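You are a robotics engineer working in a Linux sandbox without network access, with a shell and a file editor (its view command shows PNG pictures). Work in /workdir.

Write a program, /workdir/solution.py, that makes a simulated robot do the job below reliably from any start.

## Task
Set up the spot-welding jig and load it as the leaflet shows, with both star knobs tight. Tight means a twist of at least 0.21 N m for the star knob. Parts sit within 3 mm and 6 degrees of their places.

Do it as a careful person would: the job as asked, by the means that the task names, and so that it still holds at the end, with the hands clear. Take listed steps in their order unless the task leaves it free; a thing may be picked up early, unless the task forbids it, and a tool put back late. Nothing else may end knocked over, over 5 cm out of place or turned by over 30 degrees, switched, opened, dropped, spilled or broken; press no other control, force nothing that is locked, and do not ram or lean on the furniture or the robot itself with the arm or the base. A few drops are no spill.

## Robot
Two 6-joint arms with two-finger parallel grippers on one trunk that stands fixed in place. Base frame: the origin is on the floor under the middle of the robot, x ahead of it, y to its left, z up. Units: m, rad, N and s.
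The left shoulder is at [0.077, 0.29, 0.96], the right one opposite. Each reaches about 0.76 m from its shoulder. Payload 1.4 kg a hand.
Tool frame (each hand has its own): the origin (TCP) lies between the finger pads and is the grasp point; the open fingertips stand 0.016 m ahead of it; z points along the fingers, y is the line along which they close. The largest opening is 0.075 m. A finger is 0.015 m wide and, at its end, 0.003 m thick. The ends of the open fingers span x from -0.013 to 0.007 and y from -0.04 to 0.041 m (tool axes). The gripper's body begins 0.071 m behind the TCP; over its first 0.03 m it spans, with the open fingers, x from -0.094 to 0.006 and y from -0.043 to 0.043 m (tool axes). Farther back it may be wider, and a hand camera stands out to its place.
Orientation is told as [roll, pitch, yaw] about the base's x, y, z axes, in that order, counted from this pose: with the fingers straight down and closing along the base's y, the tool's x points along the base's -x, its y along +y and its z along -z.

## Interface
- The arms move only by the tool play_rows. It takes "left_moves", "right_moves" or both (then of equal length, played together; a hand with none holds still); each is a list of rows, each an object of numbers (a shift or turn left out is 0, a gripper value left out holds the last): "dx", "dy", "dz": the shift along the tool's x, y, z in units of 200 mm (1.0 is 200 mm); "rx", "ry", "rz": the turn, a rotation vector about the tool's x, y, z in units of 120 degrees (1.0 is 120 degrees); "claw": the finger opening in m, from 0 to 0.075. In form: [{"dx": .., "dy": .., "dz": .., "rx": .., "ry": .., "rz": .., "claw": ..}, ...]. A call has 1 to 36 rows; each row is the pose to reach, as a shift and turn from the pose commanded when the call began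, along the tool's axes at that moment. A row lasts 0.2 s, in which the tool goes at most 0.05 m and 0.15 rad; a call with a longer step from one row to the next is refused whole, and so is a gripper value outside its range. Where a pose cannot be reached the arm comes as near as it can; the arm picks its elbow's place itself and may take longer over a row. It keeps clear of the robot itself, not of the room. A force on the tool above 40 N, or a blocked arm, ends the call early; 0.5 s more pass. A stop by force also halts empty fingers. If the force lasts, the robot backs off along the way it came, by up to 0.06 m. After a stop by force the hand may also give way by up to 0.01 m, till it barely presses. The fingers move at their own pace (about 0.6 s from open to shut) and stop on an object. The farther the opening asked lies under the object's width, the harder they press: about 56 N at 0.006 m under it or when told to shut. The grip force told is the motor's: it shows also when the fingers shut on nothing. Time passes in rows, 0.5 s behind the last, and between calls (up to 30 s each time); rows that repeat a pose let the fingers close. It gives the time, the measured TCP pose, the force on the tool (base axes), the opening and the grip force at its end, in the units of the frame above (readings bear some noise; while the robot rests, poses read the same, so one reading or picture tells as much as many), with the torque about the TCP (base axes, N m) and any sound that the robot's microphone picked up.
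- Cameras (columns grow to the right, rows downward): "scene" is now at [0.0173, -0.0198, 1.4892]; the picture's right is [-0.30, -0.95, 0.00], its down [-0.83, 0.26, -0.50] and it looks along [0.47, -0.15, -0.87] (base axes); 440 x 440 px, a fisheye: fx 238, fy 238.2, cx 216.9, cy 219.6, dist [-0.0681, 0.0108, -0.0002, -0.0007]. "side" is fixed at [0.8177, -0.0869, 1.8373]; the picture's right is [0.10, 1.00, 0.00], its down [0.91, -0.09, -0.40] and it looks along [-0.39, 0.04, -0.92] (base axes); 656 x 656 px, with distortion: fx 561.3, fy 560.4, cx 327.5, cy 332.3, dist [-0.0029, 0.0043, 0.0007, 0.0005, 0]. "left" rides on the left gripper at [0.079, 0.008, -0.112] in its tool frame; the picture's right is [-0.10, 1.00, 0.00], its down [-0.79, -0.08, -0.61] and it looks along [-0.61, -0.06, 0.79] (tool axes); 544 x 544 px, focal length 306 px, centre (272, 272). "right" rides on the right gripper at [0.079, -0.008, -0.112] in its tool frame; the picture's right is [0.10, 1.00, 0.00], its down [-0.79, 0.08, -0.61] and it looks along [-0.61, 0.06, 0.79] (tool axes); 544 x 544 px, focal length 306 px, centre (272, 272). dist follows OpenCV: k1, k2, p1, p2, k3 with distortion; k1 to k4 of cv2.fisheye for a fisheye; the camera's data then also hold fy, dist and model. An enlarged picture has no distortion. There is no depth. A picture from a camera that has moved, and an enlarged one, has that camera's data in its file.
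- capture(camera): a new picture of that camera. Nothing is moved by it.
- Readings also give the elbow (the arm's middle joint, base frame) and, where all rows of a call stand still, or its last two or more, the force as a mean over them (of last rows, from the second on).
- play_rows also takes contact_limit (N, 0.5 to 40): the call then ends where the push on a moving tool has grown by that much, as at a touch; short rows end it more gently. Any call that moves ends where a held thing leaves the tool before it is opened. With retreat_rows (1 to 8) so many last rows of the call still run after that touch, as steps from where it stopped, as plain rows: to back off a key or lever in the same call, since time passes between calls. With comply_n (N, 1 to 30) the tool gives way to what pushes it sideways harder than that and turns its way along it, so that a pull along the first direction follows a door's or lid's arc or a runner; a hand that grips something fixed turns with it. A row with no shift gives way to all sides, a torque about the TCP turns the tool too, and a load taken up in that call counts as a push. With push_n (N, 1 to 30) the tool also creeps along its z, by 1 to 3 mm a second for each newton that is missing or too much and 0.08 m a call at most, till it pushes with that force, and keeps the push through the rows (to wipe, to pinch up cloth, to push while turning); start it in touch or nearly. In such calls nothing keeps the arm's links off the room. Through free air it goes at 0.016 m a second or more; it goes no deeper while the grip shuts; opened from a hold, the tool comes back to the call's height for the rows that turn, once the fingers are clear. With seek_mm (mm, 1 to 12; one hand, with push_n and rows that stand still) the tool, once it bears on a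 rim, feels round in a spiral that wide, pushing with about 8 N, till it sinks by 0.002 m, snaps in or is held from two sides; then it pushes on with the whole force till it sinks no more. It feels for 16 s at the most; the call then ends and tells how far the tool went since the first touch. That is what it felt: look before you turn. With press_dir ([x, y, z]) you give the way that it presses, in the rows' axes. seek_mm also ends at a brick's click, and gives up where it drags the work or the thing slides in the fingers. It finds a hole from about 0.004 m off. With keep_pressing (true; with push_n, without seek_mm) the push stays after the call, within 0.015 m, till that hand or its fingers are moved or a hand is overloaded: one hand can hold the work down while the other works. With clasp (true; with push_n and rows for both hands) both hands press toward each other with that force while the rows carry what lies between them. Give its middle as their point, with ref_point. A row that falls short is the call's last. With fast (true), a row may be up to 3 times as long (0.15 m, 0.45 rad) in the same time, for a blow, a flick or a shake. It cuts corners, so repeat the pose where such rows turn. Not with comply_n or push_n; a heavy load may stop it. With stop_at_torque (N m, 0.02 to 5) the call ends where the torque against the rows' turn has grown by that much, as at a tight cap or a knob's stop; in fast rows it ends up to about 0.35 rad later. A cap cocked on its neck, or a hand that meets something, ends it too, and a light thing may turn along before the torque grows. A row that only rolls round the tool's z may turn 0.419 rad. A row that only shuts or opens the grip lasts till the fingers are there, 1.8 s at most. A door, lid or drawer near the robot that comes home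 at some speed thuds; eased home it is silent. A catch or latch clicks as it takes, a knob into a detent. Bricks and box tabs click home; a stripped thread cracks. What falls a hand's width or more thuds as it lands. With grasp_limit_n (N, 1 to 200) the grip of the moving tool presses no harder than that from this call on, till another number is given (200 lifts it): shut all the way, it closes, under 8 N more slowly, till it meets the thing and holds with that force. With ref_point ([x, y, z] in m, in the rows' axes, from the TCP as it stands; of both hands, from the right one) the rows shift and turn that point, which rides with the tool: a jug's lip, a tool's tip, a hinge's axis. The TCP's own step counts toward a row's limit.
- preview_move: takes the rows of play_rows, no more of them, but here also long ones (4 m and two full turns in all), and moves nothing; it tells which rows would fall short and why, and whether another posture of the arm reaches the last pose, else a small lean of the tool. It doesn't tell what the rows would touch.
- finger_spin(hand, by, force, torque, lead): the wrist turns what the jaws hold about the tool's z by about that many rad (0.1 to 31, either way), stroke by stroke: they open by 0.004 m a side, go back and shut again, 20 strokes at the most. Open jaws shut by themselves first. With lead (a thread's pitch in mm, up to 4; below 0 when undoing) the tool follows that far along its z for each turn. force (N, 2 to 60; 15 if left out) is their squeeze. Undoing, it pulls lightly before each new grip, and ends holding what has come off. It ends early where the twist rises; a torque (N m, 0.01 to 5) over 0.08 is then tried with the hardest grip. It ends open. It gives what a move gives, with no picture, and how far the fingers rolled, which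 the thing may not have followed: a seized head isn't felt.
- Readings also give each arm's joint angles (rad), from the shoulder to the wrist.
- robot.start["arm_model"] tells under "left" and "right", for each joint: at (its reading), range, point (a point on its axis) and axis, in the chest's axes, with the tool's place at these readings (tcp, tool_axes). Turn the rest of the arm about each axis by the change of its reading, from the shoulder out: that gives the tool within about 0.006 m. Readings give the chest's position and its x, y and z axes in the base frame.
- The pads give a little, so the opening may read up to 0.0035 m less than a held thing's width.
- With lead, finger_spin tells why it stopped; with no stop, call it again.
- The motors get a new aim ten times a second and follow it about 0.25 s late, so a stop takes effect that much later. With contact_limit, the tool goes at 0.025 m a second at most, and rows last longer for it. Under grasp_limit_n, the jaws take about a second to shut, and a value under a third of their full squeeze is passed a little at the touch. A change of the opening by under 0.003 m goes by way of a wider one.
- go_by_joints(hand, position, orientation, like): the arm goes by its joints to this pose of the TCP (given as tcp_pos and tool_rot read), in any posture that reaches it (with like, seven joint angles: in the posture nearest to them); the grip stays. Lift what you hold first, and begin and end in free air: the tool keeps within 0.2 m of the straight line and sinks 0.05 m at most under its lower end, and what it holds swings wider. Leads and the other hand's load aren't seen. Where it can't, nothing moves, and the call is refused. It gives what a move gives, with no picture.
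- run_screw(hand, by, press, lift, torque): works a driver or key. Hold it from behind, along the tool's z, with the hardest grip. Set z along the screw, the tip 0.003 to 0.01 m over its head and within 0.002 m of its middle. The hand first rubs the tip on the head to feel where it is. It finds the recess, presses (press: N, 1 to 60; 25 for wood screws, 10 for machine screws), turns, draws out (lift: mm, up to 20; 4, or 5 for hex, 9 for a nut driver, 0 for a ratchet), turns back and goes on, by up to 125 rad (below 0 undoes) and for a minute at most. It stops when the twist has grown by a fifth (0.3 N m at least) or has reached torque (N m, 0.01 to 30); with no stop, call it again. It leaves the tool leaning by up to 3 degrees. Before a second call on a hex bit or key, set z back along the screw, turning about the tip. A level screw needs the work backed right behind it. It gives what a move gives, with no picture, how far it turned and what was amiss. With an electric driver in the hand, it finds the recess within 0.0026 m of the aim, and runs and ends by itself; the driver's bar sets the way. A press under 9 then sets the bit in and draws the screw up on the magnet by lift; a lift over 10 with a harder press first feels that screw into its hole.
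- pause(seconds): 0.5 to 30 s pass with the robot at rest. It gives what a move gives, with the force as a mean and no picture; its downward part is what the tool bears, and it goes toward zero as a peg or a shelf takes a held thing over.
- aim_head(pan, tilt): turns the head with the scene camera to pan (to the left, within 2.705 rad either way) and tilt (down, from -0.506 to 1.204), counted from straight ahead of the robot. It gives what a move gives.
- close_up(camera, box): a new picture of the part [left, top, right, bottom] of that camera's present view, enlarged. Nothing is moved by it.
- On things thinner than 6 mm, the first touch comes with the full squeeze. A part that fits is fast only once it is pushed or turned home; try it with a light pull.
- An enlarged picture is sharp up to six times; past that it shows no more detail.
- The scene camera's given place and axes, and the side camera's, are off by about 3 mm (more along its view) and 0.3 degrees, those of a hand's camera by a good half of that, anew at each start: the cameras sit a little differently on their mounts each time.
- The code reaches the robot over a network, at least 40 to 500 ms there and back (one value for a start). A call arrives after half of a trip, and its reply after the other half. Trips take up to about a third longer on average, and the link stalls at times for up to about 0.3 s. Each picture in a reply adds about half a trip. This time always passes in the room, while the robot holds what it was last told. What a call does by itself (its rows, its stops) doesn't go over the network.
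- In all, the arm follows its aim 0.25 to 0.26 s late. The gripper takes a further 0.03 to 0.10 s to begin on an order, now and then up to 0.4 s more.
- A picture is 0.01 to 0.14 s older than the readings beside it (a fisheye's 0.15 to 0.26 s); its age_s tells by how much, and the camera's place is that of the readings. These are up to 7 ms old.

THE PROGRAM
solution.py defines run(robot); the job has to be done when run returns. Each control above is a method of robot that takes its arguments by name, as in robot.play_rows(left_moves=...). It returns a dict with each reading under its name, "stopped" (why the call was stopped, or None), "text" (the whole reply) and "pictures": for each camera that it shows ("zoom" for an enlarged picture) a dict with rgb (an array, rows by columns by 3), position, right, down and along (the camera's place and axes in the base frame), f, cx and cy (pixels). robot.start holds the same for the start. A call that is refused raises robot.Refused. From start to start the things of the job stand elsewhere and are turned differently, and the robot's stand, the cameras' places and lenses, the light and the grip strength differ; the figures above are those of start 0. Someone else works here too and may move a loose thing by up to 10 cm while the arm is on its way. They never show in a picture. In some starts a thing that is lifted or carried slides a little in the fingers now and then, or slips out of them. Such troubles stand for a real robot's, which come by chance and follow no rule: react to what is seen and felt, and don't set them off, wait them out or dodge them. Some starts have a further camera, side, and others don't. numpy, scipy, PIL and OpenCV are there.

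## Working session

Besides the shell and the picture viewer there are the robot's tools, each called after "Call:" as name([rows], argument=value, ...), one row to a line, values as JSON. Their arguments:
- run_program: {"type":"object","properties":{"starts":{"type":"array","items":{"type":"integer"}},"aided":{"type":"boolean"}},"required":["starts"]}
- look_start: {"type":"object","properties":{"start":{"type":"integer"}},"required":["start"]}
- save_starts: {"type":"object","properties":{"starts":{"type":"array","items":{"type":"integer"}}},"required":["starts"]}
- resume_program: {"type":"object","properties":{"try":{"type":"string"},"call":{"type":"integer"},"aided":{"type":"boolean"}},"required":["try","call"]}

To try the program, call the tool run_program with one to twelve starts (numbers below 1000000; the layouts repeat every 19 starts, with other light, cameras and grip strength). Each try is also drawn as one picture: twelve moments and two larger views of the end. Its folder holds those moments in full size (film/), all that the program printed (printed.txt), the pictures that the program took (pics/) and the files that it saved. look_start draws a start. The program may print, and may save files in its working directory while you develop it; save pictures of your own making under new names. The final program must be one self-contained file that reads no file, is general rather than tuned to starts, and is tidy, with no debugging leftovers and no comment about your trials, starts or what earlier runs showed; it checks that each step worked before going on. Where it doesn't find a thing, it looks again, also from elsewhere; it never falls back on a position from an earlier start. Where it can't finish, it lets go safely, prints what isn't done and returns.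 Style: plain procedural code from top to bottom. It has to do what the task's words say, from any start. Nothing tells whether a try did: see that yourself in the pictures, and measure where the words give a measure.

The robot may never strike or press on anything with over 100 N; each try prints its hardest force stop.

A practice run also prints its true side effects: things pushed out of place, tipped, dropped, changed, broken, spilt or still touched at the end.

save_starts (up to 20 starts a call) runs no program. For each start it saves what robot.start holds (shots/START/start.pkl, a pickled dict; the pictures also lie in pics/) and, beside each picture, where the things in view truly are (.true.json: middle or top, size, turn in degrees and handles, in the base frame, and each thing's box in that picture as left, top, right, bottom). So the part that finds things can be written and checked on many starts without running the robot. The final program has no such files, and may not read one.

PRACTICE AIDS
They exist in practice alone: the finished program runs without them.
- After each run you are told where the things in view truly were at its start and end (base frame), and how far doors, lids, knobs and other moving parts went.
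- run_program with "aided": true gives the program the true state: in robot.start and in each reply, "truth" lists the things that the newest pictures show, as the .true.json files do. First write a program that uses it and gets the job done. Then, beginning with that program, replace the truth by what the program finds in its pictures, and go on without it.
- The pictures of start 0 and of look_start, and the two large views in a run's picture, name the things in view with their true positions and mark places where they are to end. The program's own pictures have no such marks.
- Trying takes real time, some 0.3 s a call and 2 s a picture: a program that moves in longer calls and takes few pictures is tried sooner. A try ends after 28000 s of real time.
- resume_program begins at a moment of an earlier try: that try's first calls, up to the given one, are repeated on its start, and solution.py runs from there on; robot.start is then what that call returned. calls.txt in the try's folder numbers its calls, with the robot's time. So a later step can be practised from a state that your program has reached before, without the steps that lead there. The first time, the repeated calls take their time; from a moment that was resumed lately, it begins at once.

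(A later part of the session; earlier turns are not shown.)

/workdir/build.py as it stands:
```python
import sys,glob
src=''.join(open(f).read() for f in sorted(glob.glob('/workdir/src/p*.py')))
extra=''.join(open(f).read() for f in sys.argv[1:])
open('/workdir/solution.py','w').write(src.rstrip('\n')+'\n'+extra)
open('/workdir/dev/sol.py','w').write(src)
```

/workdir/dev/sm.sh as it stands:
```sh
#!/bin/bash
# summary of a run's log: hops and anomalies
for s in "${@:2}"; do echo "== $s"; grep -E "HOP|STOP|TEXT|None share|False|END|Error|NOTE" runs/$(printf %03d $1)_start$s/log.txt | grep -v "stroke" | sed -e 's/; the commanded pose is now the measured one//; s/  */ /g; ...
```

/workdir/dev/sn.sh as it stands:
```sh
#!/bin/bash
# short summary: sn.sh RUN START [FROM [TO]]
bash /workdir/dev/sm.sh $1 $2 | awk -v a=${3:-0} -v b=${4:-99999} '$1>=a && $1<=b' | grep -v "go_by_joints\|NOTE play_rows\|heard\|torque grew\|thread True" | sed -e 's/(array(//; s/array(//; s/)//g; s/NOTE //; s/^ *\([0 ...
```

Call:
run_program(starts=[90,91,92,94,95,96,98,101], aided=true)

```text
start 90: the program ran to its end; ended at 1793 s after 781 calls; force stops 0; side effects: none; picture: runs/032_start90/film.png
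truly, at the start (base frame, m): locating post middle [0.414, -0.197, 0.768], turned -123.0 degrees; locating post middle [0.6, 0.271, 0.768], turned 82.0 degrees; locating post middle [0.644, 0.274, 0.768], turned 102.0 degrees; locating post middle [0.487, 0.332, 0.768], turned 13.0 degrees; rest post middle [0.641, -0.08, 0.761], turned -72.0 degrees; rest post middle [0.495, 0.041, 0.761], turned -175.0 degrees; backing post middle [0.551, 0.245, 0.761], turned 53.0 degrees; backing post middle [0.64, 0.214, 0.761], turned -169.0 degrees; ribbed panel middle [0.414, -0.529, 0.75], turned -61.0 degrees; steel channel middle [0.648, -0.259, 0.751], turned -17.0 degrees; clamp strap middle [0.358, -0.017, 0.746], turned -30.0 degrees; steel channel middle [0.694, -0.522, 0.751], turned 65.0 degrees; clamp strap middle [0.355, -0.271, 0.746], turned 175.0 degrees; star knob middle [0.332, 0.109, 0.749], turned -45.0 degrees; star knob middle [0.494, 0.239, 0.749], turned 173.0 degrees; blue post holder middle [0.49, 0.125, 0.749], turned -90.0 degrees
truly, at the end (base frame, m): locating post middle [0.46, -0.2, 0.772], turned -138.0 degrees; locating post middle [0.56, -0.2, 0.772], turned -79.0 degrees; locating post middle [0.56, -0.1, 0.772], turned -149.0 degrees; locating post middle [0.46, -0.1, 0.772], turned -33.0 degrees; rest post middle [0.51, -0.25, 0.765], turned -12.0 degrees; rest post middle [0.51, -0.05, 0.765], turned 170.0 degrees; backing post middle [0.51, -0.1, 0.765], turned 82.0 degrees; backing post middle [0.51, -0.2, 0.765], turned -143.0 degrees; ribbed panel middle [0.51, -0.15, 0.796], turned -90.0 degrees; steel channel middle [0.51, -0.2, 0.799], turned -90.0 degrees; clamp strap middle [0.509, -0.017, 0.794], turned 90.0 degrees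; steel channel middle [0.51, -0.1, 0.799], turned 90.0 degrees; clamp strap middle [0.51, -0.283, 0.794], turned -90.0 degrees; star knob middle [0.484, -0.105, 0.806], turned -27.0 degrees; star knob middle [0.504, 0.278, 0.757], turned 98.0 degrees
Not done: knob

start 91: the program ran to its end; ended at 1319 s after 645 calls; force stops 0; side effects: none; picture: runs/032_start91/film.png
truly, at the start (base frame, m): locating post middle [0.584, -0.188, 0.768], turned 13.0 degrees; locating post middle [0.303, -0.327, 0.768], turned -124.0 degrees; locating post middle [0.461, 0.182, 0.768], turned 106.0 degrees; locating post middle [0.637, 0.214, 0.768], turned 54.0 degrees; rest post middle [0.582, 0.226, 0.761], turned -7.0 degrees; rest post middle [0.462, 0.237, 0.761], turned -175.0 degrees; backing post middle [0.298, -0.14, 0.761], turned -39.0 degrees; backing post middle [0.594, 0.046, 0.761], turned -111.0 degrees; ribbed panel middle [0.352, -0.559, 0.75], turned -87.0 degrees; steel channel middle [0.553, -0.427, 0.751], turned -85.0 degrees; clamp strap middle [0.314, -0.061, 0.746], turned 14.0 degrees; steel channel middle [0.526, -0.551, 0.751], turned 73.0 degrees; clamp strap middle [0.292, -0.391, 0.746], turned -171.0 degrees; star knob middle [0.339, 0.203, 0.749], turned 97.0 degrees; star knob middle [0.606, 0.161, 0.749], turned -7.0 degrees; blue post holder middle [0.44, 0.075, 0.749], turned -90.0 degrees
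truly, at the end (base frame, m): locating post middle [0.41, -0.15, 0.772], turned -2.0 degrees; locating post middle [0.41, -0.25, 0.772], turned -4.0 degrees; locating post middle [0.51, -0.25, 0.772], turned 61.0 degrees; locating post middle [0.51, -0.15, 0.772], turned 10.0 degrees; rest post middle [0.46, -0.3, 0.765], turned 38.0 degrees; rest post middle [0.46, -0.1, 0.765], turned 156.0 degrees; backing post middle [0.46, -0.15, 0.765], turned -56.0 degrees; backing post middle [0.46, -0.25, 0.765], turned -77.0 degrees; ribbed panel middle [0.461, -0.2, 0.796], turned -90.0 degrees; steel channel middle [0.46, -0.25, 0.799], turned -90.0 degrees; clamp strap middle [0.46, -0.067, 0.794], turned 90.0 degrees; steel channel middle [0.46, -0.149, 0.799], turned 90.0 degrees; clamp strap middle [0.461, -0.333, 0.794], turned -90.0 degrees; star knob middle [0.46, -0.064, 0.816], turned -44.0 degrees; star knob middle [0.46, -0.336, 0.816], turned -59.0 degrees
The jig is set up and loaded, and both knobs are tight.

start 92: the program ran to its end; ended at 1789 s after 824 calls; force stops 0; side effects: none; picture: runs/032_start92/film.png
truly, at the start (base frame, m): locating post middle [0.636, 0.219, 0.768], turned 38.0 degrees; locating post middle [0.581, 0.146, 0.768], turned 162.0 degrees; locating post middle [0.598, -0.174, 0.768], turned -144.0 degrees; locating post middle [0.327, -0.111, 0.768], turned -59.0 degrees; rest post middle [0.586, -0.125, 0.761], turned -67.0 degrees; rest post middle [0.438, 0.271, 0.761], turned 91.0 degrees; backing post middle [0.596, 0.313, 0.761], turned 12.0 degrees; backing post middle [0.287, 0.246, 0.761], turned -142.0 degrees; ribbed panel middle [0.382, -0.43, 0.75], turned -90.0 degrees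; steel channel middle [0.308, -0.22, 0.751], turned -8.0 degrees; clamp strap middle [0.285, -0.008, 0.746], turned 92.0 degrees; steel channel middle [0.551, -0.41, 0.751], turned 66.0 degrees; clamp strap middle [0.283, 0.103, 0.746], turned 113.0 degrees; star knob middle [0.358, 0.311, 0.749], turned 144.0 degrees; star knob middle [0.611, 0.035, 0.749], turned 28.0 degrees; blue post holder middle [0.44, 0.175, 0.749], turned -90.0 degrees
truly, at the end (base frame, m): locating post middle [0.51, -0.05, 0.772], turned 37.0 degrees; locating post middle [0.41, -0.05, 0.772], turned 117.0 degrees; locating post middle [0.51, -0.15, 0.772], turned -175.0 degrees; locating post middle [0.41, -0.15, 0.772], turned 136.0 degrees; rest post middle [0.46, -0.2, 0.765], turned -7.0 degrees; rest post middle [0.46, 0.0, 0.765], turned -120.0 degrees; backing post middle [0.46, -0.15, 0.765], turned -33.0 degrees; backing post middle [0.46, -0.05, 0.765], turned -97.0 degrees; ribbed panel middle [0.46, -0.1, 0.796], turned -90.0 degrees; steel channel middle [0.46, -0.15, 0.799], turned -90.0 degrees; clamp strap middle [0.46, -0.233, 0.794], turned -90.0 degrees; steel channel middle [0.46, -0.05, 0.799], turned 90.0 degrees; clamp strap middle [0.461, 0.033, 0.794], turned 90.0 degrees; star knob middle [0.46, -0.236, 0.816], turned 76.0 degrees; star knob middle [0.46, 0.036, 0.816], turned 136.0 degrees
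The jig is set up and loaded, and both knobs are tight.

start 94: the program ran to its end; ended at 1468 s after 630 calls; force stops 0; side effects: none; picture: runs/032_start94/film.png
truly, at the start (base frame, m): locating post middle [0.448, 0.548, 0.768], turned 112.0 degrees; locating post middle [0.446, 0.597, 0.768], turned 10.0 degrees; locating post middle [0.305, 0.405, 0.768], turned 30.0 degrees; locating post middle [0.324, 0.241, 0.768], turned 39.0 degrees; rest post middle [0.6, 0.428, 0.752], turned 82.0 degrees; rest post middle [0.291, 0.605, 0.761], turned 59.0 degrees; backing post middle [0.633, 0.422, 0.761], turned -80.0 degrees; backing post middle [0.597, 0.131, 0.761], turned 76.0 degrees; ribbed panel middle [0.307, -0.068, 0.75], turned -89.0 degrees; steel channel middle [0.593, -0.038, 0.751], turned 75.0 degrees; clamp strap middle [0.29, 0.106, 0.746], turned -1.0 degrees; steel channel middle [0.573, -0.124, 0.751], turned -90.0 degrees; clamp strap middle [0.451, -0.043, 0.746], turned -6.0 degrees; star knob middle [0.318, 0.334, 0.749], turned 132.0 degrees; star knob middle [0.608, 0.222, 0.749], turned 144.0 degrees; blue post holder middle [0.449, 0.451, 0.749], turned -84.0 degrees
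truly, at the end (base frame, m): locating post middle [0.51, 0.15, 0.772], turned 49.0 degrees; locating post middle [0.51, 0.25, 0.772], turned 130.0 degrees; locating post middle [0.41, 0.25, 0.772], turned 61.0 degrees; locating post middle [0.41, 0.15, 0.772], turned 144.0 degrees; rest post middle [0.46, 0.1, 0.765], turned 99.0 degrees; rest post middle [0.46, 0.3, 0.765], turned 29.0 degrees; backing post middle [0.46, 0.15, 0.765], turned -96.0 degrees; backing post middle [0.46, 0.25, 0.765], turned 61.0 degrees; ribbed panel middle [0.46, 0.2, 0.796], turned -90.0 degrees; steel channel middle [0.46, 0.15, 0.799], turned 90.0 degrees; clamp strap middle [0.46, 0.333, 0.794], turned 90.0 degrees; steel channel middle [0.46, 0.25, 0.799], turned 90.0 degrees; clamp strap middle [0.46, 0.067, 0.794], turned -90.0 degrees; star knob middle [0.46, 0.336, 0.816], turned 136.0 degrees; star knob middle [0.46, 0.064, 0.816], turned 90.0 degrees; blue post holder middle [0.449, 0.451, 0.749], turned -84.0 degrees
The jig is set up and loaded, and both knobs are tight.

start 95: the program ran to its end; ended at 1938 s after 890 calls; force stops 0; side effects: none; picture: runs/032_start95/film.png
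truly, at the start (base frame, m): locating post middle [0.542, 0.33, 0.768], turned 71.0 degrees; locating post middle [0.581, 0.031, 0.768], turned -114.0 degrees; locating post middle [0.649, 0.195, 0.768], turned 27.0 degrees; locating post middle [0.566, 0.112, 0.768], turned 5.0 degrees; rest post middle [0.33, -0.12, 0.761], turned -6.0 degrees; rest post middle [0.585, 0.269, 0.761], turned -2.0 degrees; backing post middle [0.654, 0.095, 0.761], turned -2.0 degrees; backing post middle [0.462, 0.296, 0.761], turned -140.0 degrees; ribbed panel middle [0.354, -0.441, 0.75], turned 106.0 degrees; steel channel middle [0.553, -0.334, 0.751], turned -60.0 degrees; clamp strap middle [0.593, -0.202, 0.746], turned -109.0 degrees; steel channel middle [0.488, -0.5, 0.751], turned -173.0 degrees; clamp strap middle [0.318, -0.246, 0.746], turned 58.0 degrees; star knob middle [0.273, 0.124, 0.749], turned 157.0 degrees; star knob middle [0.277, 0.236, 0.749], turned -179.0 degrees; blue post holder middle [0.44, 0.175, 0.749], turned -90.0 degrees
truly, at the end (base frame, m): locating post middle [0.41, -0.05, 0.772], turned -125.0 degrees; locating post middle [0.51, -0.15, 0.772], turned -169.0 degrees; locating post middle [0.51, -0.05, 0.772], turned -18.0 degrees; locating post middle [0.41, -0.15, 0.772], turned -178.0 degrees; rest post middle [0.46, 0.0, 0.765], turned -154.0 degrees; backing post middle [0.46, -0.15, 0.765], turned -2.0 degrees; backing post middle [0.46, -0.05, 0.765], turned 172.0 degrees; ribbed panel middle [0.46, -0.1, 0.796], turned 90.0 degrees; steel channel middle [0.46, -0.05, 0.799], turned -90.0 degrees; clamp strap middle [0.46, 0.033, 0.794], turned 90.0 degrees; steel channel middle [0.46, -0.149, 0.799], turned -90.0 degrees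; clamp strap middle [0.46, -0.233, 0.794], turned -90.0 degrees; star knob middle [0.46, -0.236, 0.816], turned -164.0 degrees; star knob middle [0.46, 0.036, 0.816], turned 135.0 degrees
The jig is set up and loaded, and both knobs are tight.

start 96: the program ran to its end; ended at 1574 s after 761 calls; force stops 0; side effects: none; picture: runs/032_start96/film.png
truly, at the start (base frame, m): locating post middle [0.389, 0.551, 0.768], turned 159.0 degrees; locating post middle [0.606, 0.186, 0.768], turned -63.0 degrees; locating post middle [0.43, 0.634, 0.768], turned -83.0 degrees; locating post middle [0.689, 0.44, 0.768], turned 109.0 degrees; rest post middle [0.518, 0.392, 0.761], turned 62.0 degrees; rest post middle [0.297, 0.211, 0.761], turned 168.0 degrees; backing post middle [0.287, 0.565, 0.761], turned -13.0 degrees; backing post middle [0.331, 0.397, 0.761], turned -86.0 degrees; ribbed panel middle [0.387, -0.246, 0.75], turned 92.0 degrees; steel channel middle [0.652, 0.009, 0.751], turned 2.0 degrees; clamp strap middle [0.31, 0.314, 0.746], turned -24.0 degrees; steel channel middle [0.532, -0.142, 0.751], turned 23.0 degrees; clamp strap middle [0.318, 0.106, 0.746], turned 113.0 degrees; star knob middle [0.546, 0.583, 0.749], turned 17.0 degrees; star knob middle [0.285, 0.461, 0.749], turned 115.0 degrees; blue post holder middle [0.44, 0.475, 0.749], turned -90.0 degrees
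truly, at the end (base frame, m): locating post middle [0.41, 0.25, 0.772], turned 129.0 degrees; locating post middle [0.51, 0.25, 0.772], turned -63.0 degrees; locating post middle [0.41, 0.15, 0.772], turned -128.0 degrees; locating post middle [0.51, 0.15, 0.772], turned 139.0 degrees; rest post middle [0.46, 0.1, 0.765], turned 33.0 degrees; rest post middle [0.46, 0.3, 0.765], turned -102.0 degrees; backing post middle [0.46, 0.15, 0.765], turned 139.0 degrees; ribbed panel middle [0.461, 0.2, 0.796], turned 90.0 degrees; steel channel middle [0.46, 0.15, 0.799], turned 90.0 degrees; clamp strap middle [0.46, 0.067, 0.794], turned -90.0 degrees; steel channel middle [0.46, 0.25, 0.799], turned 90.0 degrees; clamp strap middle [0.46, 0.333, 0.794], turned 90.0 degrees; star knob middle [0.46, 0.336, 0.816], turned -45.0 degrees; star knob middle [0.46, 0.064, 0.816], turned -14.0 degrees; blue post holder middle [0.44, 0.475, 0.749], turned -90.0 degrees
The jig is set up and loaded, and both knobs are tight.

start 98: the program ran to its end; ended at 1442 s after 667 calls; force stops 0; side effects: none; picture: runs/032_start98/film.png
truly, at the start (base frame, m): locating post middle [0.429, 0.409, 0.768], turned -23.0 degrees; locating post middle [0.292, 0.349, 0.768], turned 57.0 degrees; locating post middle [0.611, 0.288, 0.768], turned -102.0 degrees; locating post middle [0.59, 0.204, 0.768], turned 126.0 degrees; rest post middle [0.335, 0.188, 0.761], turned -155.0 degrees; rest post middle [0.368, 0.363, 0.761], turned 31.0 degrees; backing post middle [0.413, 0.191, 0.761], turned 33.0 degrees; backing post middle [0.405, 0.489, 0.761], turned -121.0 degrees; ribbed panel middle [0.359, -0.375, 0.75], turned 92.0 degrees; steel channel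 middle [0.472, -0.273, 0.751], turned 178.0 degrees; clamp strap middle [0.319, 0.016, 0.746], turned 98.0 degrees; steel channel middle [0.594, -0.324, 0.751], turned -41.0 degrees; clamp strap middle [0.314, -0.163, 0.746], turned -122.0 degrees; star knob middle [0.545, 0.454, 0.749], turned -154.0 degrees; star knob middle [0.478, 0.408, 0.749], turned 179.0 degrees; blue post holder middle [0.44, 0.275, 0.749], turned -90.0 degrees
truly, at the end (base frame, m): locating post middle [0.41, -0.05, 0.772], turned -38.0 degrees; locating post middle [0.41, 0.05, 0.772], turned 117.0 degrees; locating post middle [0.51, 0.05, 0.772], turned -132.0 degrees; locating post middle [0.51, -0.05, 0.772], turned 126.0 degrees; rest post middle [0.46, 0.1, 0.765], turned 55.0 degrees; rest post middle [0.46, -0.1, 0.765], turned 47.0 degrees; backing post middle [0.46, 0.05, 0.765], turned 99.0 degrees; backing post middle [0.46, -0.05, 0.765], turned -166.0 degrees; ribbed panel middle [0.459, -0.001, 0.796], turned 90.0 degrees; steel channel middle [0.46, -0.05, 0.799], turned 90.0 degrees; clamp strap middle [0.46, 0.133, 0.794], turned 90.0 degrees; steel channel middle [0.459, 0.05, 0.799], turned -90.0 degrees; clamp strap middle [0.46, -0.133, 0.794], turned -90.0 degrees; star knob middle [0.46, 0.136, 0.816], turned 106.0 degrees; star knob middle [0.46, -0.136, 0.816], turned -165.0 degrees
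The jig is set up and loaded, and both knobs are tight.

start 101: the program ran to its end; ended at 1672 s after 710 calls; force stops 0; side effects: none; picture: runs/032_start101/film.png
truly, at the start (base frame, m): locating post middle [0.403, 0.242, 0.768], turned 70.0 degrees; locating post middle [0.4, 0.562, 0.768], turned -78.0 degrees; locating post middle [0.366, 0.189, 0.768], turned -55.0 degrees; locating post middle [0.654, 0.576, 0.768], turned -94.0 degrees; rest post middle [0.655, 0.423, 0.761], turned 37.0 degrees; rest post middle [0.657, 0.3, 0.761], turned 17.0 degrees; backing post middle [0.339, 0.307, 0.761], turned 60.0 degrees; backing post middle [0.373, 0.608, 0.761], turned -179.0 degrees; ribbed panel middle [0.396, -0.187, 0.75], turned -89.0 degrees; steel channel middle [0.635, -0.119, 0.751], turned -116.0 degrees; clamp strap middle [0.366, 0.058, 0.746], turned 7.0 degrees; steel channel middle [0.562, -0.241, 0.751], turned 39.0 degrees; clamp strap middle [0.352, 0.125, 0.746], turned -15.0 degrees; star knob middle [0.593, 0.538, 0.749], turned 177.0 degrees; star knob middle [0.339, 0.469, 0.749], turned -126.0 degrees; blue post holder middle [0.49, 0.425, 0.749], turned -90.0 degrees
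truly, at the end (base frame, m): locating post middle [0.46, 0.1, 0.772], turned -110.0 degrees; locating post middle [0.56, 0.2, 0.772], turned -153.0 degrees; locating post middle [0.46, 0.2, 0.772], turned -100.0 degrees; locating post middle [0.56, 0.1, 0.772], turned -139.0 degrees; rest post middle [0.51, 0.05, 0.765], turned -9.0 degrees; rest post middle [0.51, 0.25, 0.765], turned -28.0 degrees; backing post middle [0.51, 0.2, 0.765], turned -90.0 degrees; backing post middle [0.51, 0.1, 0.765], turned 121.0 degrees; ribbed panel middle [0.51, 0.149, 0.796], turned -90.0 degrees; steel channel middle [0.511, 0.2, 0.799], turned -90.0 degrees; clamp strap middle [0.51, 0.017, 0.794], turned -90.0 degrees; steel channel middle [0.509, 0.1, 0.799], turned 90.0 degrees; clamp strap middle [0.51, 0.283, 0.794], turned 90.0 degrees; star knob middle [0.51, 0.286, 0.816], turned 120.0 degrees; star knob middle [0.51, 0.014, 0.816], turned 91.0 degrees
The jig is set up and loaded, and both knobs are tight.
```

```bash
cd /workdir && ls && wc -l src/* && bash dev/sn.sh 32 90 | head -120
```

```text
build.py
dbg
dev
lst.py
mkres.py
mont.py
old
pics
runs
shots
solution.py
src
start0
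v
   90 src/p1_geom.py
  152 src/p2_shapes.py
  195 src/p3_vision.py
  284 src/p4_arm.py
  302 src/p5_survey.py
  297 src/p6_plan.py
  705 src/p7_act.py
 2025 total
54 HOP gold R [ .41 -.2 .78] yaw-60 p0 -> R [ .46 -.2 .78] yaw-75 p0 seat .4 w 25
78 HOP gold L [.48 .33 .78] yaw0 p27 -> L [ .46 -.1 .78] yaw-45 p27 seat 2.1 w 25
106 HOP gold L [.59 .27 .78] yaw-30 p44 -> L [ .56 -.1 .78] yaw-30 p44 seat 4.3 w 25
116 DROP gold [.59 .27 .82]
120 RESULT False 
130 identify gold [643. 163.] [.55,.27,.76],'up',[-.08,1.,-.04] .86 n 280
134 HOP gold L [.64 .27 .78] yaw0 p44 -> L [ .56 -.1 .78] yaw-30 p44 seat 4.4 w 25
145 DROP gold [.64 .27 .83]
149 RESULT False 
159 identify gold [639. 131.] [.59,.28,.76],'up',[-1.,-.,-.01] .88 n 270
163 HOP gold L [.59 .28 .76] yaw-7 p21 -> L [.34 .2 .76] yaw-90 p20 stage 11.7 w 25
187 HOP gold L [.33 .2 .76] yaw88 p-34 -> L [ .55 -.1 .78] yaw-30 p56 seat 6.5 w 25
213 HOP gold L [.54 .27 .76] yaw-92 p5 s2 -> L [ .34 -.09 .76] yaw0 p10 stage odd 16.7 w 56
237 HOP gold R [ .34 -.1 .76] yaw-92 p-37 -> R [ .55 -.2 .78] yaw0 p53 seat 7.0 w 25
262 STEP gold True
262 HOP copper L [.55 .25 .78] yaw-75 p34 -> L [ .51 -.1 .78] yaw-45 p34 seat 3.3 w 25
288 HOP copper L [.64 .22 .78] yaw-45 p53 -> L [ .51 -.2 .79] yaw-60 p53 seat 6.9 w 25
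299 DROP copper [.64 .17 .83]
303 RESULT False 
313 identify copper [766. 114.] [.63,.11,.76],'up',[-.1,.99,-.05] .92 n 263
317 HOP copper L [.62 .12 .77] yaw0 p39 s3 -> L [ .34 -.09 .77] yaw-150 p0 stage odd 18.6 w 42
342 HOP copper R [ .34 -.08 .76] yaw121 p-37 -> R [ .5 -.2 .78] yaw0 p53 seat 6.3 w 25
367 STEP copper True
367 HOP black L [.49 .04 .78] yaw-60 p34 -> L [ .51 -.05 .78] yaw-75 p34 seat 2.8 w 25
396 HOP black R [ .64 -.09 .78] yaw30 p40 -> R [ .51 -.26 .78] yaw90 p40 seat 5.1 w 25
426 STEP black True
426 HOP panel R [ .41 -.53 .77] yaw29 p10 -> R [ .51 -.15 .81] yaw0 p10 seat 2.5 w 26
452 STEP panel True
452 HOP channel R [ .63 -.26 .77] yaw73 p20 s-14 -> R [ .51 -.19 .82] yaw0 p20 seat 4.5 w 1
478 HOP channel R [ .67 -.51 .77] yaw-25 p44 s7 -> R [ .48 -.1 .81] yaw0 p44 seat 6.0 w 35
503 STEP channel True
503 HOP strap R [ .34 -.27 .76] yaw-5 p0 -> R [ .51 -.3 .81] yaw90 p0 seat 2.1 w 26
531 HOP strap R [ .34 -.01 .76] yaw150 p-20 -> R [ .51 -.04 .81] yaw-90 p-20 seat 3.7 w 26
541 DROP strap [ .34 -.01 .81]
545 RESULT False 
551 HOP strap R [ .34 -.01 .76] yaw150 p-20 -> R [ .51 -.04 .81] yaw-90 p-20 seat 3.7 w 26
571 STOP in row 2 (R hand: it sank and bears again,or is held from two sides
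583 STEP strap True
583 HOP knob R [.33 .1 .77] yaw45 p34 -> R [ .51 -.29 .83] yaw30 p34 seat 2.2 w 31
593 DROP knob [ .48 -.12 .86]
597 RESULT False 
606 identify knob [941. 185.] [ .47,-.1,.82],'up',[-.15,.98,-.13] .70 n 359
610 HOP knob L [.49 .24 .77] yaw-96 p34 -> L [ .51 -.02 .83] yaw0 p34 seat 2.8 w 31
620 DROP knob [.5 .04 .85]
624 RESULT False 
634 identify knob [814. 193.] [.5,.05,.75],'up',[-.03,-.06,-1. ] .91 n 351
638 HOP knob L [.5 .05 .76] yaw-86 p38 s-3 -> L [.5 .28 .78] yaw79 p-27 s-28 tip odd 44.7 w 31
668 identify knob [944. 187.] [ .46,-.11,.84],'up',[-.05,.85,.52] .74 n 292
672 HOP knob L [ .46 -.1 .85] yaw-97 p38 s12 -> L [ .35 -.03 .77] yaw-150 p-20 stage odd 16.1 w 31
677 look knob None .56 n 149 slack .25
680 look knob None .42 n 158 slack .26
683 look knob None .56 n 149 slack .25
686 look knob None .50 n 113 slack .25
700 identify knob [944. 187.] [ .46,-.11,.83],'up',[.12,.98,.14] .74 n 356
704 HOP knob R [ .46 -.12 .84] yaw90 p52 s3 -> R [ .35 -.14 .77] yaw120 p-30 stage odd 18.2 w 31
708 look knob None .42 n 156 slack .57
711 look knob None .49 n 161 slack .57
714 look knob None .48 n 157 slack .57
717 look knob None .50 n 153 slack .58
731 identify knob [944. 187.] [ .47,-.11,.81],'up',[.04,.99,.16] .73 n 241
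735 clearing None
735 drag knob None
735 drag knob None
735 idle knob
745 identify knob [937. 185.] [ .47,-.1,.81],'up',[-.11,.98,-.14] .69 n 279
753 identify knob [944. 187.] [ .47,-.11,.8 ],'up',[-.42,.91,-.03] .81 n 232
757 clearing None
757 drag knob None
757 drag knob None
757 idle knob
765 identify knob [937. 181.] [ .49,-.1,.79],'up',[-.3,.95,-.05] .83 n 156
773 flipped
773 identify knob [945. 189.] [ .48,-.11,.8 ],'up',[ .04,-.61,-.79] .62 n 321
777 clearing None
777 drag knob None
777 drag knob None
777 idle knob
781 STEP knob False
781 END
```

```bash
cd /workdir && python3 build.py && wc -l solution.py && awk 'length>120' solution.py | wc -l && python3 -m pyflakes solution.py 2>&1 | head; grep -n -i -E "debug|truth|open\(|pickle|inject|start 0|trial|print\(" solution.py; python3 -c "import ast;ast.parse(open('solution.py').read())"; sed -n 1,330p solution.py
```

```text
2025 solution.py
0
python3.13: No module named pyflakes
2015:        print("Nothing is done: the jig's plate was not found.")
2022:        print("The robot refused a move:", refusal)
2025:    print("Not done: " + ", ".join(left) if left else "The jig is set up and loaded, and both knobs are tight.")
"""Sets up the spot-welding jig and loads it as its leaflet shows.

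The head camera finds the jig and the loose parts by fitting their known edges. Each arm is
calibrated on the jig's plate. A part goes to its place in one or more hops (it is set down
and taken anew where one grasp or one arm cannot do it), guided by the hand's camera.
Lengths are in m, angles in rad; a pose is a 4 x 4 matrix in the base frame.
"""
import cv2
import numpy as np
from scipy.spatial import ConvexHull
from scipy.spatial.transform import Rotation


class Record:
    """A plain bag of named values."""

    def __init__(self, **values):
        vars(self).update(values)


X, Y, Z = np.eye(3)
MM = 0.001
DEG = np.pi / 180
RANDOM = np.random.default_rng(0)
job = Record()


# ---------------------------------------------------------------- poses

def norm(v):
    return np.linalg.norm(v, axis=-1)


def unit(v):
    return v / (norm(v)[..., None] + 1e-12)


def rot(vector):
    return Rotation.from_rotvec(vector).as_matrix()


def rotvec(R):
    return Rotation.from_matrix(R).as_rotvec()


def frame(p=(0, 0, 0), R=np.eye(3)):
    p, R = np.asarray(p, float), np.asarray(R, float)
    T = np.zeros(np.broadcast_shapes(p.shape[:-1], R.shape[:-2]) + (4, 4))
    T[..., :3, :3], T[..., :3, 3], T[..., 3, 3] = R, p, 1
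    return T


def turn(axis, angle):
    angle = np.asarray(angle, float)
    return frame(R=rot(angle.reshape(-1, 1) * axis).reshape(angle.shape + (3, 3)))


def inv(T):
    R = np.swapaxes(T[..., :3, :3], -1, -2)
    return frame(-(R @ T[..., :3, 3:])[..., 0], R)


def apply(T, points):
    return np.asarray(points) @ np.swapaxes(T[..., :3, :3], -1, -2) + (
        T[:3, 3] if T.ndim == 2 else T[..., None, :3, 3])


def nudge(d):
    d = np.asarray(d, float)
    return frame(d[..., :3], rot(d[..., 3:]))


def offset(A, B):
    """The shift and the turn, in base axes, that take pose B to pose A."""
    R = A[..., :3, :3] @ np.swapaxes(B[..., :3, :3], -1, -2)
    return np.concatenate([A[..., :3, 3] - B[..., :3, 3], rotvec(R)], -1)


def lifted(T, height):
    return frame(Z * height) @ T


def heading(T):
    return np.arctan2(T[1, 0], T[0, 0])


def wrapped(angle, period=2 * np.pi):
    return (angle + period / 2) % period - period / 2


# ---------------------------------------------------------------- the things' shapes
# An edge is a set of rows: point, direction, dark side (0 if unknown) and the side from which
# it shows (0 if from any). Solids are convex and hide what lies behind them. Rods are upright
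# cylinders, whose outline depends on the view. All of these are given in mm.

def line(a, b, step=3, facing=(0, 0, 0)):
    a, b = np.array(a, float), np.array(b, float)
    n = max(2, int(norm(b - a) / step))
    points = a + (b - a) * (np.arange(n)[:, None] + 0.5) / n
    return np.c_[points, np.tile(np.r_[unit(b - a), 0, facing], (n, 1))]


def circle(x, y, z, r, n=24, dark=0, facing=(0, 0), lobes=0.0):
    a = (np.arange(n) + 0.5) * 2 * np.pi / n
    out, along = np.c_[np.cos(a), np.sin(a), 0 * a], np.c_[-np.sin(a), np.cos(a), 0 * a]
    radius = (r + lobes * np.cos(6 * a))[:, None]
    along = unit(along * radius - out * 6 * lobes * np.sin(6 * a)[:, None])
    side = np.cross(along, Z) * facing[0] + Z * facing[1]
    return np.c_[(x, y, z) + out * radius, along, np.full(n, dark), side]


def rectangle(x0, x1, y0, y1, z, corner=0, step=3):
    return np.vstack([line((x0 + corner, y, z), (x1 - corner, y, z), step) for y in (y0, y1)]
                     + [line((x, y0 + corner, z), (x, y1 - corner, z), step) for x in (x0, x1)])


def box(x0, x1, y0, y1, z0, z1):
    return np.array([(x, y, z) for x in (x0, x1) for y in (y0, y1) for z in (z0, z1)], float)


def drum(x, y, rings, n=16):
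    a = np.arange(n) * 2 * np.pi / n
    return np.vstack([np.c_[x + r * np.cos(a), y + r * np.sin(a), np.full(n, z)] for r, z in rings])


def patch(xs, ys, zs):
    return np.stack(np.meshgrid(xs, ys, zs), -1).reshape(-1, 3).astype(float)


def planes(points):
    return np.unique(ConvexHull(points).equations.round(5), axis=0)


def shape(edges, solids, rods=(), skin=(), **facts):
    edges = np.vstack(edges)
    edges[:, :3] *= MM
    return Record(edges=edges, hulls=[s * MM for s in solids], solids=[planes(s * MM) for s in solids],
                  corners=np.vstack(solids) * MM, rods=rods, skin=np.reshape(skin, (-1, 3)) * MM, **facts)


def post_shape(pin):
    edges = [circle(0, 0, 42, 11.45, 40), circle(0, 0, 41, 12.4, 40, facing=(1, 1)),
             circle(0, 0, 14.6, 12.4, 40), circle(0, 0, 1.3, 8)]
    solids = [drum(0, 0, [(12.4, 14.4), (12.4, 41), (11.45, 42)], 24), drum(0, 0, [(8, 0), (8, 14.4)])]
    rods = [(0, 0, 12.4, 15, 40), (0, 0, 8, 1, 14)]
    if pin:
        edges.append(circle(0, 0, 42, 4, 12))
        solids.append(drum(0, 0, [(4, 42), (4, 48), (1.3, 56)], 12))
        rods.append((0, 0, 4, 42, 48))
    skin = drum(0, 0, [(4, 0), (8, 6), (12.5, 21), (12.5, 28), (12.5, 35), (8, 42)], 12)
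    return shape(edges, solids, rods, skin, width=25 * MM, middle=26 * MM, turns=0)


def knob_shape():
    edges = [circle(0, 0, 18, 15.6, 60, lobes=1.3), circle(0, 0, 17.1, 16.3, 60, facing=(1, 1), lobes=1.3),
             circle(0, 0, 7, 16.3, 60, facing=(1, 0), lobes=1.3), circle(0, 0, 18, 4.1, 20, dark=1),
             circle(0, 0, 7, 16.3, 60, facing=(-0.2, -1), lobes=1.3), circle(0, 0, 0, 9, 30, facing=(0, -1)),
             circle(0, 0, 0, 4.1, 20, dark=-1, facing=(0, -1))]
    solids = [drum(0, 0, [(15.8, 7.3), (15.8, 16.5)], 12), drum(0, 0, [(9, 0), (9, 7.3)], 12)]
    skin = drum(0, 0, [(7, 18), (12, 18), (16, 12), (12, 7.2), (6.5, 0)], 12)
    return shape(edges, solids, [(0, 0, 9, 0, 7)], skin, width=32 * MM, middle=10 * MM, turns=6)


def strap_shape():
    edges = [rectangle(-41, 41, -13, 13, z, corner=4) for z in (0.3, 11.7)]
    for x in (3, 29):
        edges += [circle(x, 0, 12, 5.4, dark=1), circle(x, 0, 11.15, 4.55, dark=1, facing=(-1, 1))]
    skin = np.vstack([patch(np.linspace(-36, 36, 9), (-9, 9), 12), patch((-33, -23, -13, 16), 0, 12)])
    return shape(edges, [box(-41, 41, -13, 13, 0, 11.2)], (), skin, width=26 * MM, middle=6 * MM, turns=1)


def channel_shape():
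    edges, solids = [], [box(-62, 62, -17.4, 17.4, 0, 1)]
    for s in (-1, 1):
        edges += [circle(50 * s, 0, 1, 4.8), line((62 * s, -17, 0.8), (62 * s, 17, 0.8)),
                  line((-62, 17.3 * s, 21.6), (62, 17.3 * s, 21.6), 4),
                  line((-62, 17.4 * s, 0), (62, 17.4 * s, 0), 4, facing=Y * s),
                  line((-62, 16.3 * s, 1.2), (62, 16.3 * s, 1.2), 8, facing=-Y * s),
                  line((-62, 17.4 * s, 0), (62, 17.4 * s, 0), 4, facing=-Z), circle(50 * s, 0, 0, 4.8, facing=(0, -1))]
        edges += [line((x, 17.2 * s, 0), (x, 17.2 * s, 21.6)) for x in (-62, 62)]
        solids.append(box(-62, 62, 16.4 * s, 17.4 * s, 0, 21.6))
    skin = np.vstack([patch(np.linspace(-40, 40, 7), (-10, 0, 10), 1.2), patch((-57, 57), (-11, 11), 1.2),
                      patch(np.linspace(-54, 54, 7), (-17.5, -16.3, 16.3, 17.5), 14),
                      patch(np.linspace(-40, 40, 7), (-9, 9), -0.1)])
    return shape(edges, solids, (), skin, width=35 * MM, middle=7 * MM, turns=2)


def panel_shape():
    edges = [circle(x, y, 1, 4.8) for x in (-50, 50) for y in (-50, 50)]
    for s in (-1, 1):
        edges += [line((-64, y * s, z), (64, y * s, z), 5) for y, z in ((115.9, 0.8), (12.8, 19.3), (13.1, 1.2))]
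        edges.append(line((64 * s, -13, 19.3), (64 * s, 13, 19.3)))
        for x in (-64, 64):
            edges += [line((x, 13 * s, 0.8), (x, 116 * s, 0.8), 5), line((x, 12.9 * s, 1), (x, 12.9 * s, 19))]
    solids = [box(-64, 64, -116, 116, 0, 1), box(-64, 64, -12.9, 12.9, 0, 19.3)]
    skin = np.vstack([patch((-57, -30, 0, 30, 57), (-108, -80, -35, 35, 80, 108), 1.2), patch((-50, 0, 50), 0, 19.3)])
    return shape(edges, solids, (), skin, width=26 * MM, middle=3 * MM, turns=2)


def holder_shape():
    edges = [rectangle(-105, 105, -50, 50, z, corner=8, step=6) for z in (0, 18)]
    skin = patch(np.linspace(-98, 98, 5), (-44, 0, 44), 18)
    return shape(edges, [box(-105, 105, -50, 50, 0, 18)], (), skin, middle=9 * MM, turns=2)


def plate_shape():
    edges = [rectangle(-81.8, 81.8, -177.8, 177.8, 0, corner=8, step=6)]
    edges += [circle(x, y, 0, 4.95, 12, dark=1) for x in (-64, 64) for y in (-160, 160)]
    for x, y, _ in patch((-50, 0, 50), (-100, -50, 0, 50, 100), 0):
        edges += [circle(x, y, 0, 9.08, 20, dark=1), circle(x, y, -1, 8.12, 20, dark=1, facing=(-1, 1))]
    solids, rods = [box(-82, 82, -178, 178, -18, -1)], []
    for s in (-1, 1):
        y0, y1 = sorted((150 * s, 174 * s))
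        edges += [rectangle(-13.4, 13.4, y0, y1, z, corner=1) for z in (0, 29.2)]
        edges += [line((x, y, 0), (x, y, 29.2)) for x in (-13.4, 13.4) for y in (y0, y1)]
        edges += [circle(0, 136 * s, 51.6, 3.1, 12), circle(0, 162 * s, 40.8, 2.1, 8)]
        solids += [box(-13.4, 13.4, y0, y1, 0, 29.2), drum(0, 136 * s, [(3.9, 0), (3.9, 50.8), (3.1, 51.6)], 12),
                   drum(0, 162 * s, [(4, 29), (4, 38.8), (2.1, 40.8)], 12)]
        rods += [(0, 136 * s, 3.9, 0, 50), (0, 162 * s, 4.05, 29.2, 38)]
    return shape(edges, solids, rods)


def finger_points(gap, side):
    """Corners of one finger in the tool's frame, in mm."""
    points = np.array([(-3, 0, 16.5), (6, 0, 16.5), (-3, 3, 16.5), (6, 3, 16.5), (8, 0, 0), (8, 6, 0),
                       (-65, 0, -70), (9, 0, -70), (-65, 28, -70), (9, 28, -70)], float)
    return (points + Y * gap / MM / 2) * (1, side, 1)


def gripper_solids(gap):
    hulls = [box(-100, 8, -90, 90, -200, -69), finger_points(gap, 1), finger_points(gap, -1)]
    return [planes(points * MM) for points in hulls]


PLATE = plate_shape()
PLATE_THICKNESS = 18 * MM
SHAPES = {"gold": post_shape(True), "copper": post_shape(False), "black": post_shape(False),
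          "panel": panel_shape(), "channel": channel_shape(), "strap": strap_shape(),
          "knob": knob_shape(), "holder": holder_shape()}
POSTS = ("gold", "copper", "black")


# ---------------------------------------------------------------- fitting shapes to pictures

def camera_pose(picture):
    axes = np.array([picture["right"], picture["down"], picture["along"]]).T
    return frame(picture["position"], rot(rotvec(axes)))


def make_view(picture, pose, hidden=()):
    """A picture with its camera's pose and the solids that block its view."""
    image = np.sqrt(picture["rgb"].astype(np.float32) + 8) * 16
    return Record(T=pose, f=picture["f"], centre=np.array([picture["cx"], picture["cy"]]) - 0.5,
                  rgb=picture["rgb"], image=image, soft=cv2.GaussianBlur(image, (0, 0), 0.8),
                  size=np.array(image.shape[1::-1]), hidden=list(hidden), maps={}, zoom=1)


def project(view, points):
    q = apply(inv(view.T), points)
    return view.f * q[..., :2] / np.maximum(q[..., 2:], 1e-3) + view.centre


def on_level(view, pixels, z):
    """Where the rays through these pixels meet the level z."""
    rays = np.c_[(pixels - view.centre) / view.f, np.ones(len(pixels))] @ view.T[:3, :3].T
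    return view.T[:3, 3] + rays * ((z - view.T[2, 3]) / np.minimum(rays[:, 2], -0.05))[:, None]


def placed(solids, T):
    return [faces @ inv(T) for faces in solids]


def blocked(points, eye, solids, margin):
    hidden = np.zeros(len(points), bool)
    for faces in solids:
        a = points @ faces[:, :3].T + faces[:, 3] - margin
        b = faces[:, :3] @ eye + faces[:, 3] - margin
        near = np.flatnonzero(~(a[:, b > 0] > 0).any(1))
        a = a[near]
        t = a / np.where(np.abs(a - b) < 1e-12, 1e-12, a - b)
        hidden[near] |= np.where(a > 0, t, 0).max(1) < np.where(b > 0, t, 1).min(1)
    return hidden


def in_sight(sh, T, view, points, hidden):
    """Which of these points of the shape the view shows."""
    world = apply(T, points)
    pixels = project(view, world)
    seen = ((pixels > 3) & (pixels < view.size - 4)).all(1)
    seen[seen] = ~blocked(points[seen], apply(inv(T), view.T[:3, 3]), sh.solids, -0.3 * MM)
    seen[seen] = ~blocked(world[seen], view.T[:3, 3], hidden, -0.3 * MM)
    seen[seen] = ~blocked(world[seen], view.T[:3, 3], view.hidden, 0.5 * MM)
    return seen


def outline(sh, T, view, hidden=()):
    """The edge points of the shape that the view shows, in the shape's own frame."""
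    eye = apply(inv(T), view.T[:3, 3])
    edges = [sh.edges]
    for x, y, r, z0, z1 in sh.rods:
        d = eye[:2] / MM - (x, y)
        for side in (-1, 1) if norm(d) > 1.2 * r else ():
            a = np.arctan2(d[1], d[0]) + side * np.arccos(r / norm(d))
            p = (x + r * np.cos(a), y + r * np.sin(a))
            edges.append(line((*p, z0), (*p, z1), 2) * np.r_[[MM] * 3, [1] * 7])
    edges = np.vstack(edges)
    edges = edges[((eye - edges[:, :3]) * edges[:, 7:]).sum(1) >= 0]
    return edges[in_sight(sh, T, view, edges[:, :3], hidden)]


def doubt(across, height, tilt, yaw):
    """Standard errors of a pose, from mm and degrees."""
    return np.array([across * MM, across * MM, height * MM, tilt * DEG, tilt * DEG, yaw * DEG])


def edge_maps(view, shrink):
    """How near each pixel of the shrunk picture is to an edge, for eight directions."""
    if shrink not in view.maps:
        size = np.rint(view.size / shrink).astype(int).tolist()
        image = cv2.GaussianBlur(cv2.resize(view.image, size, interpolation=cv2.INTER_AREA), (0, 0), 0.7)
        gx, gy = cv2.Sobel(image, cv2.CV_32F, 1, 0) / 8, cv2.Sobel(image, cv2.CV_32F, 0, 1) / 8
        xx, xy, yy = (cv2.transform(g, np.full((1, 3), 1 / 3)) for g in (gx * gx, gx * gy, gy * gy))
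        angles = np.arange(8) * np.pi / 8
        slopes = [np.sqrt(np.abs(xx * c * c + xy * (2 * c * s) + yy * s * s))
                  for c, s in zip(np.cos(angles).tolist(), np.sin(angles).tolist())]
        view.maps[shrink] = np.zeros((8, size[1] + 2, size[0] + 2), np.float32)
        for i in range(8):
            edge = np.maximum(slopes[i] - slopes[i - 4], 0)
            edge = cv2.GaussianBlur(edge / (edge + 4), (0, 0), 0.8)
            view.maps[shrink][i, 1:-1, 1:-1] = edge - 0.6 * cv2.blur(edge, (15, 15))
```

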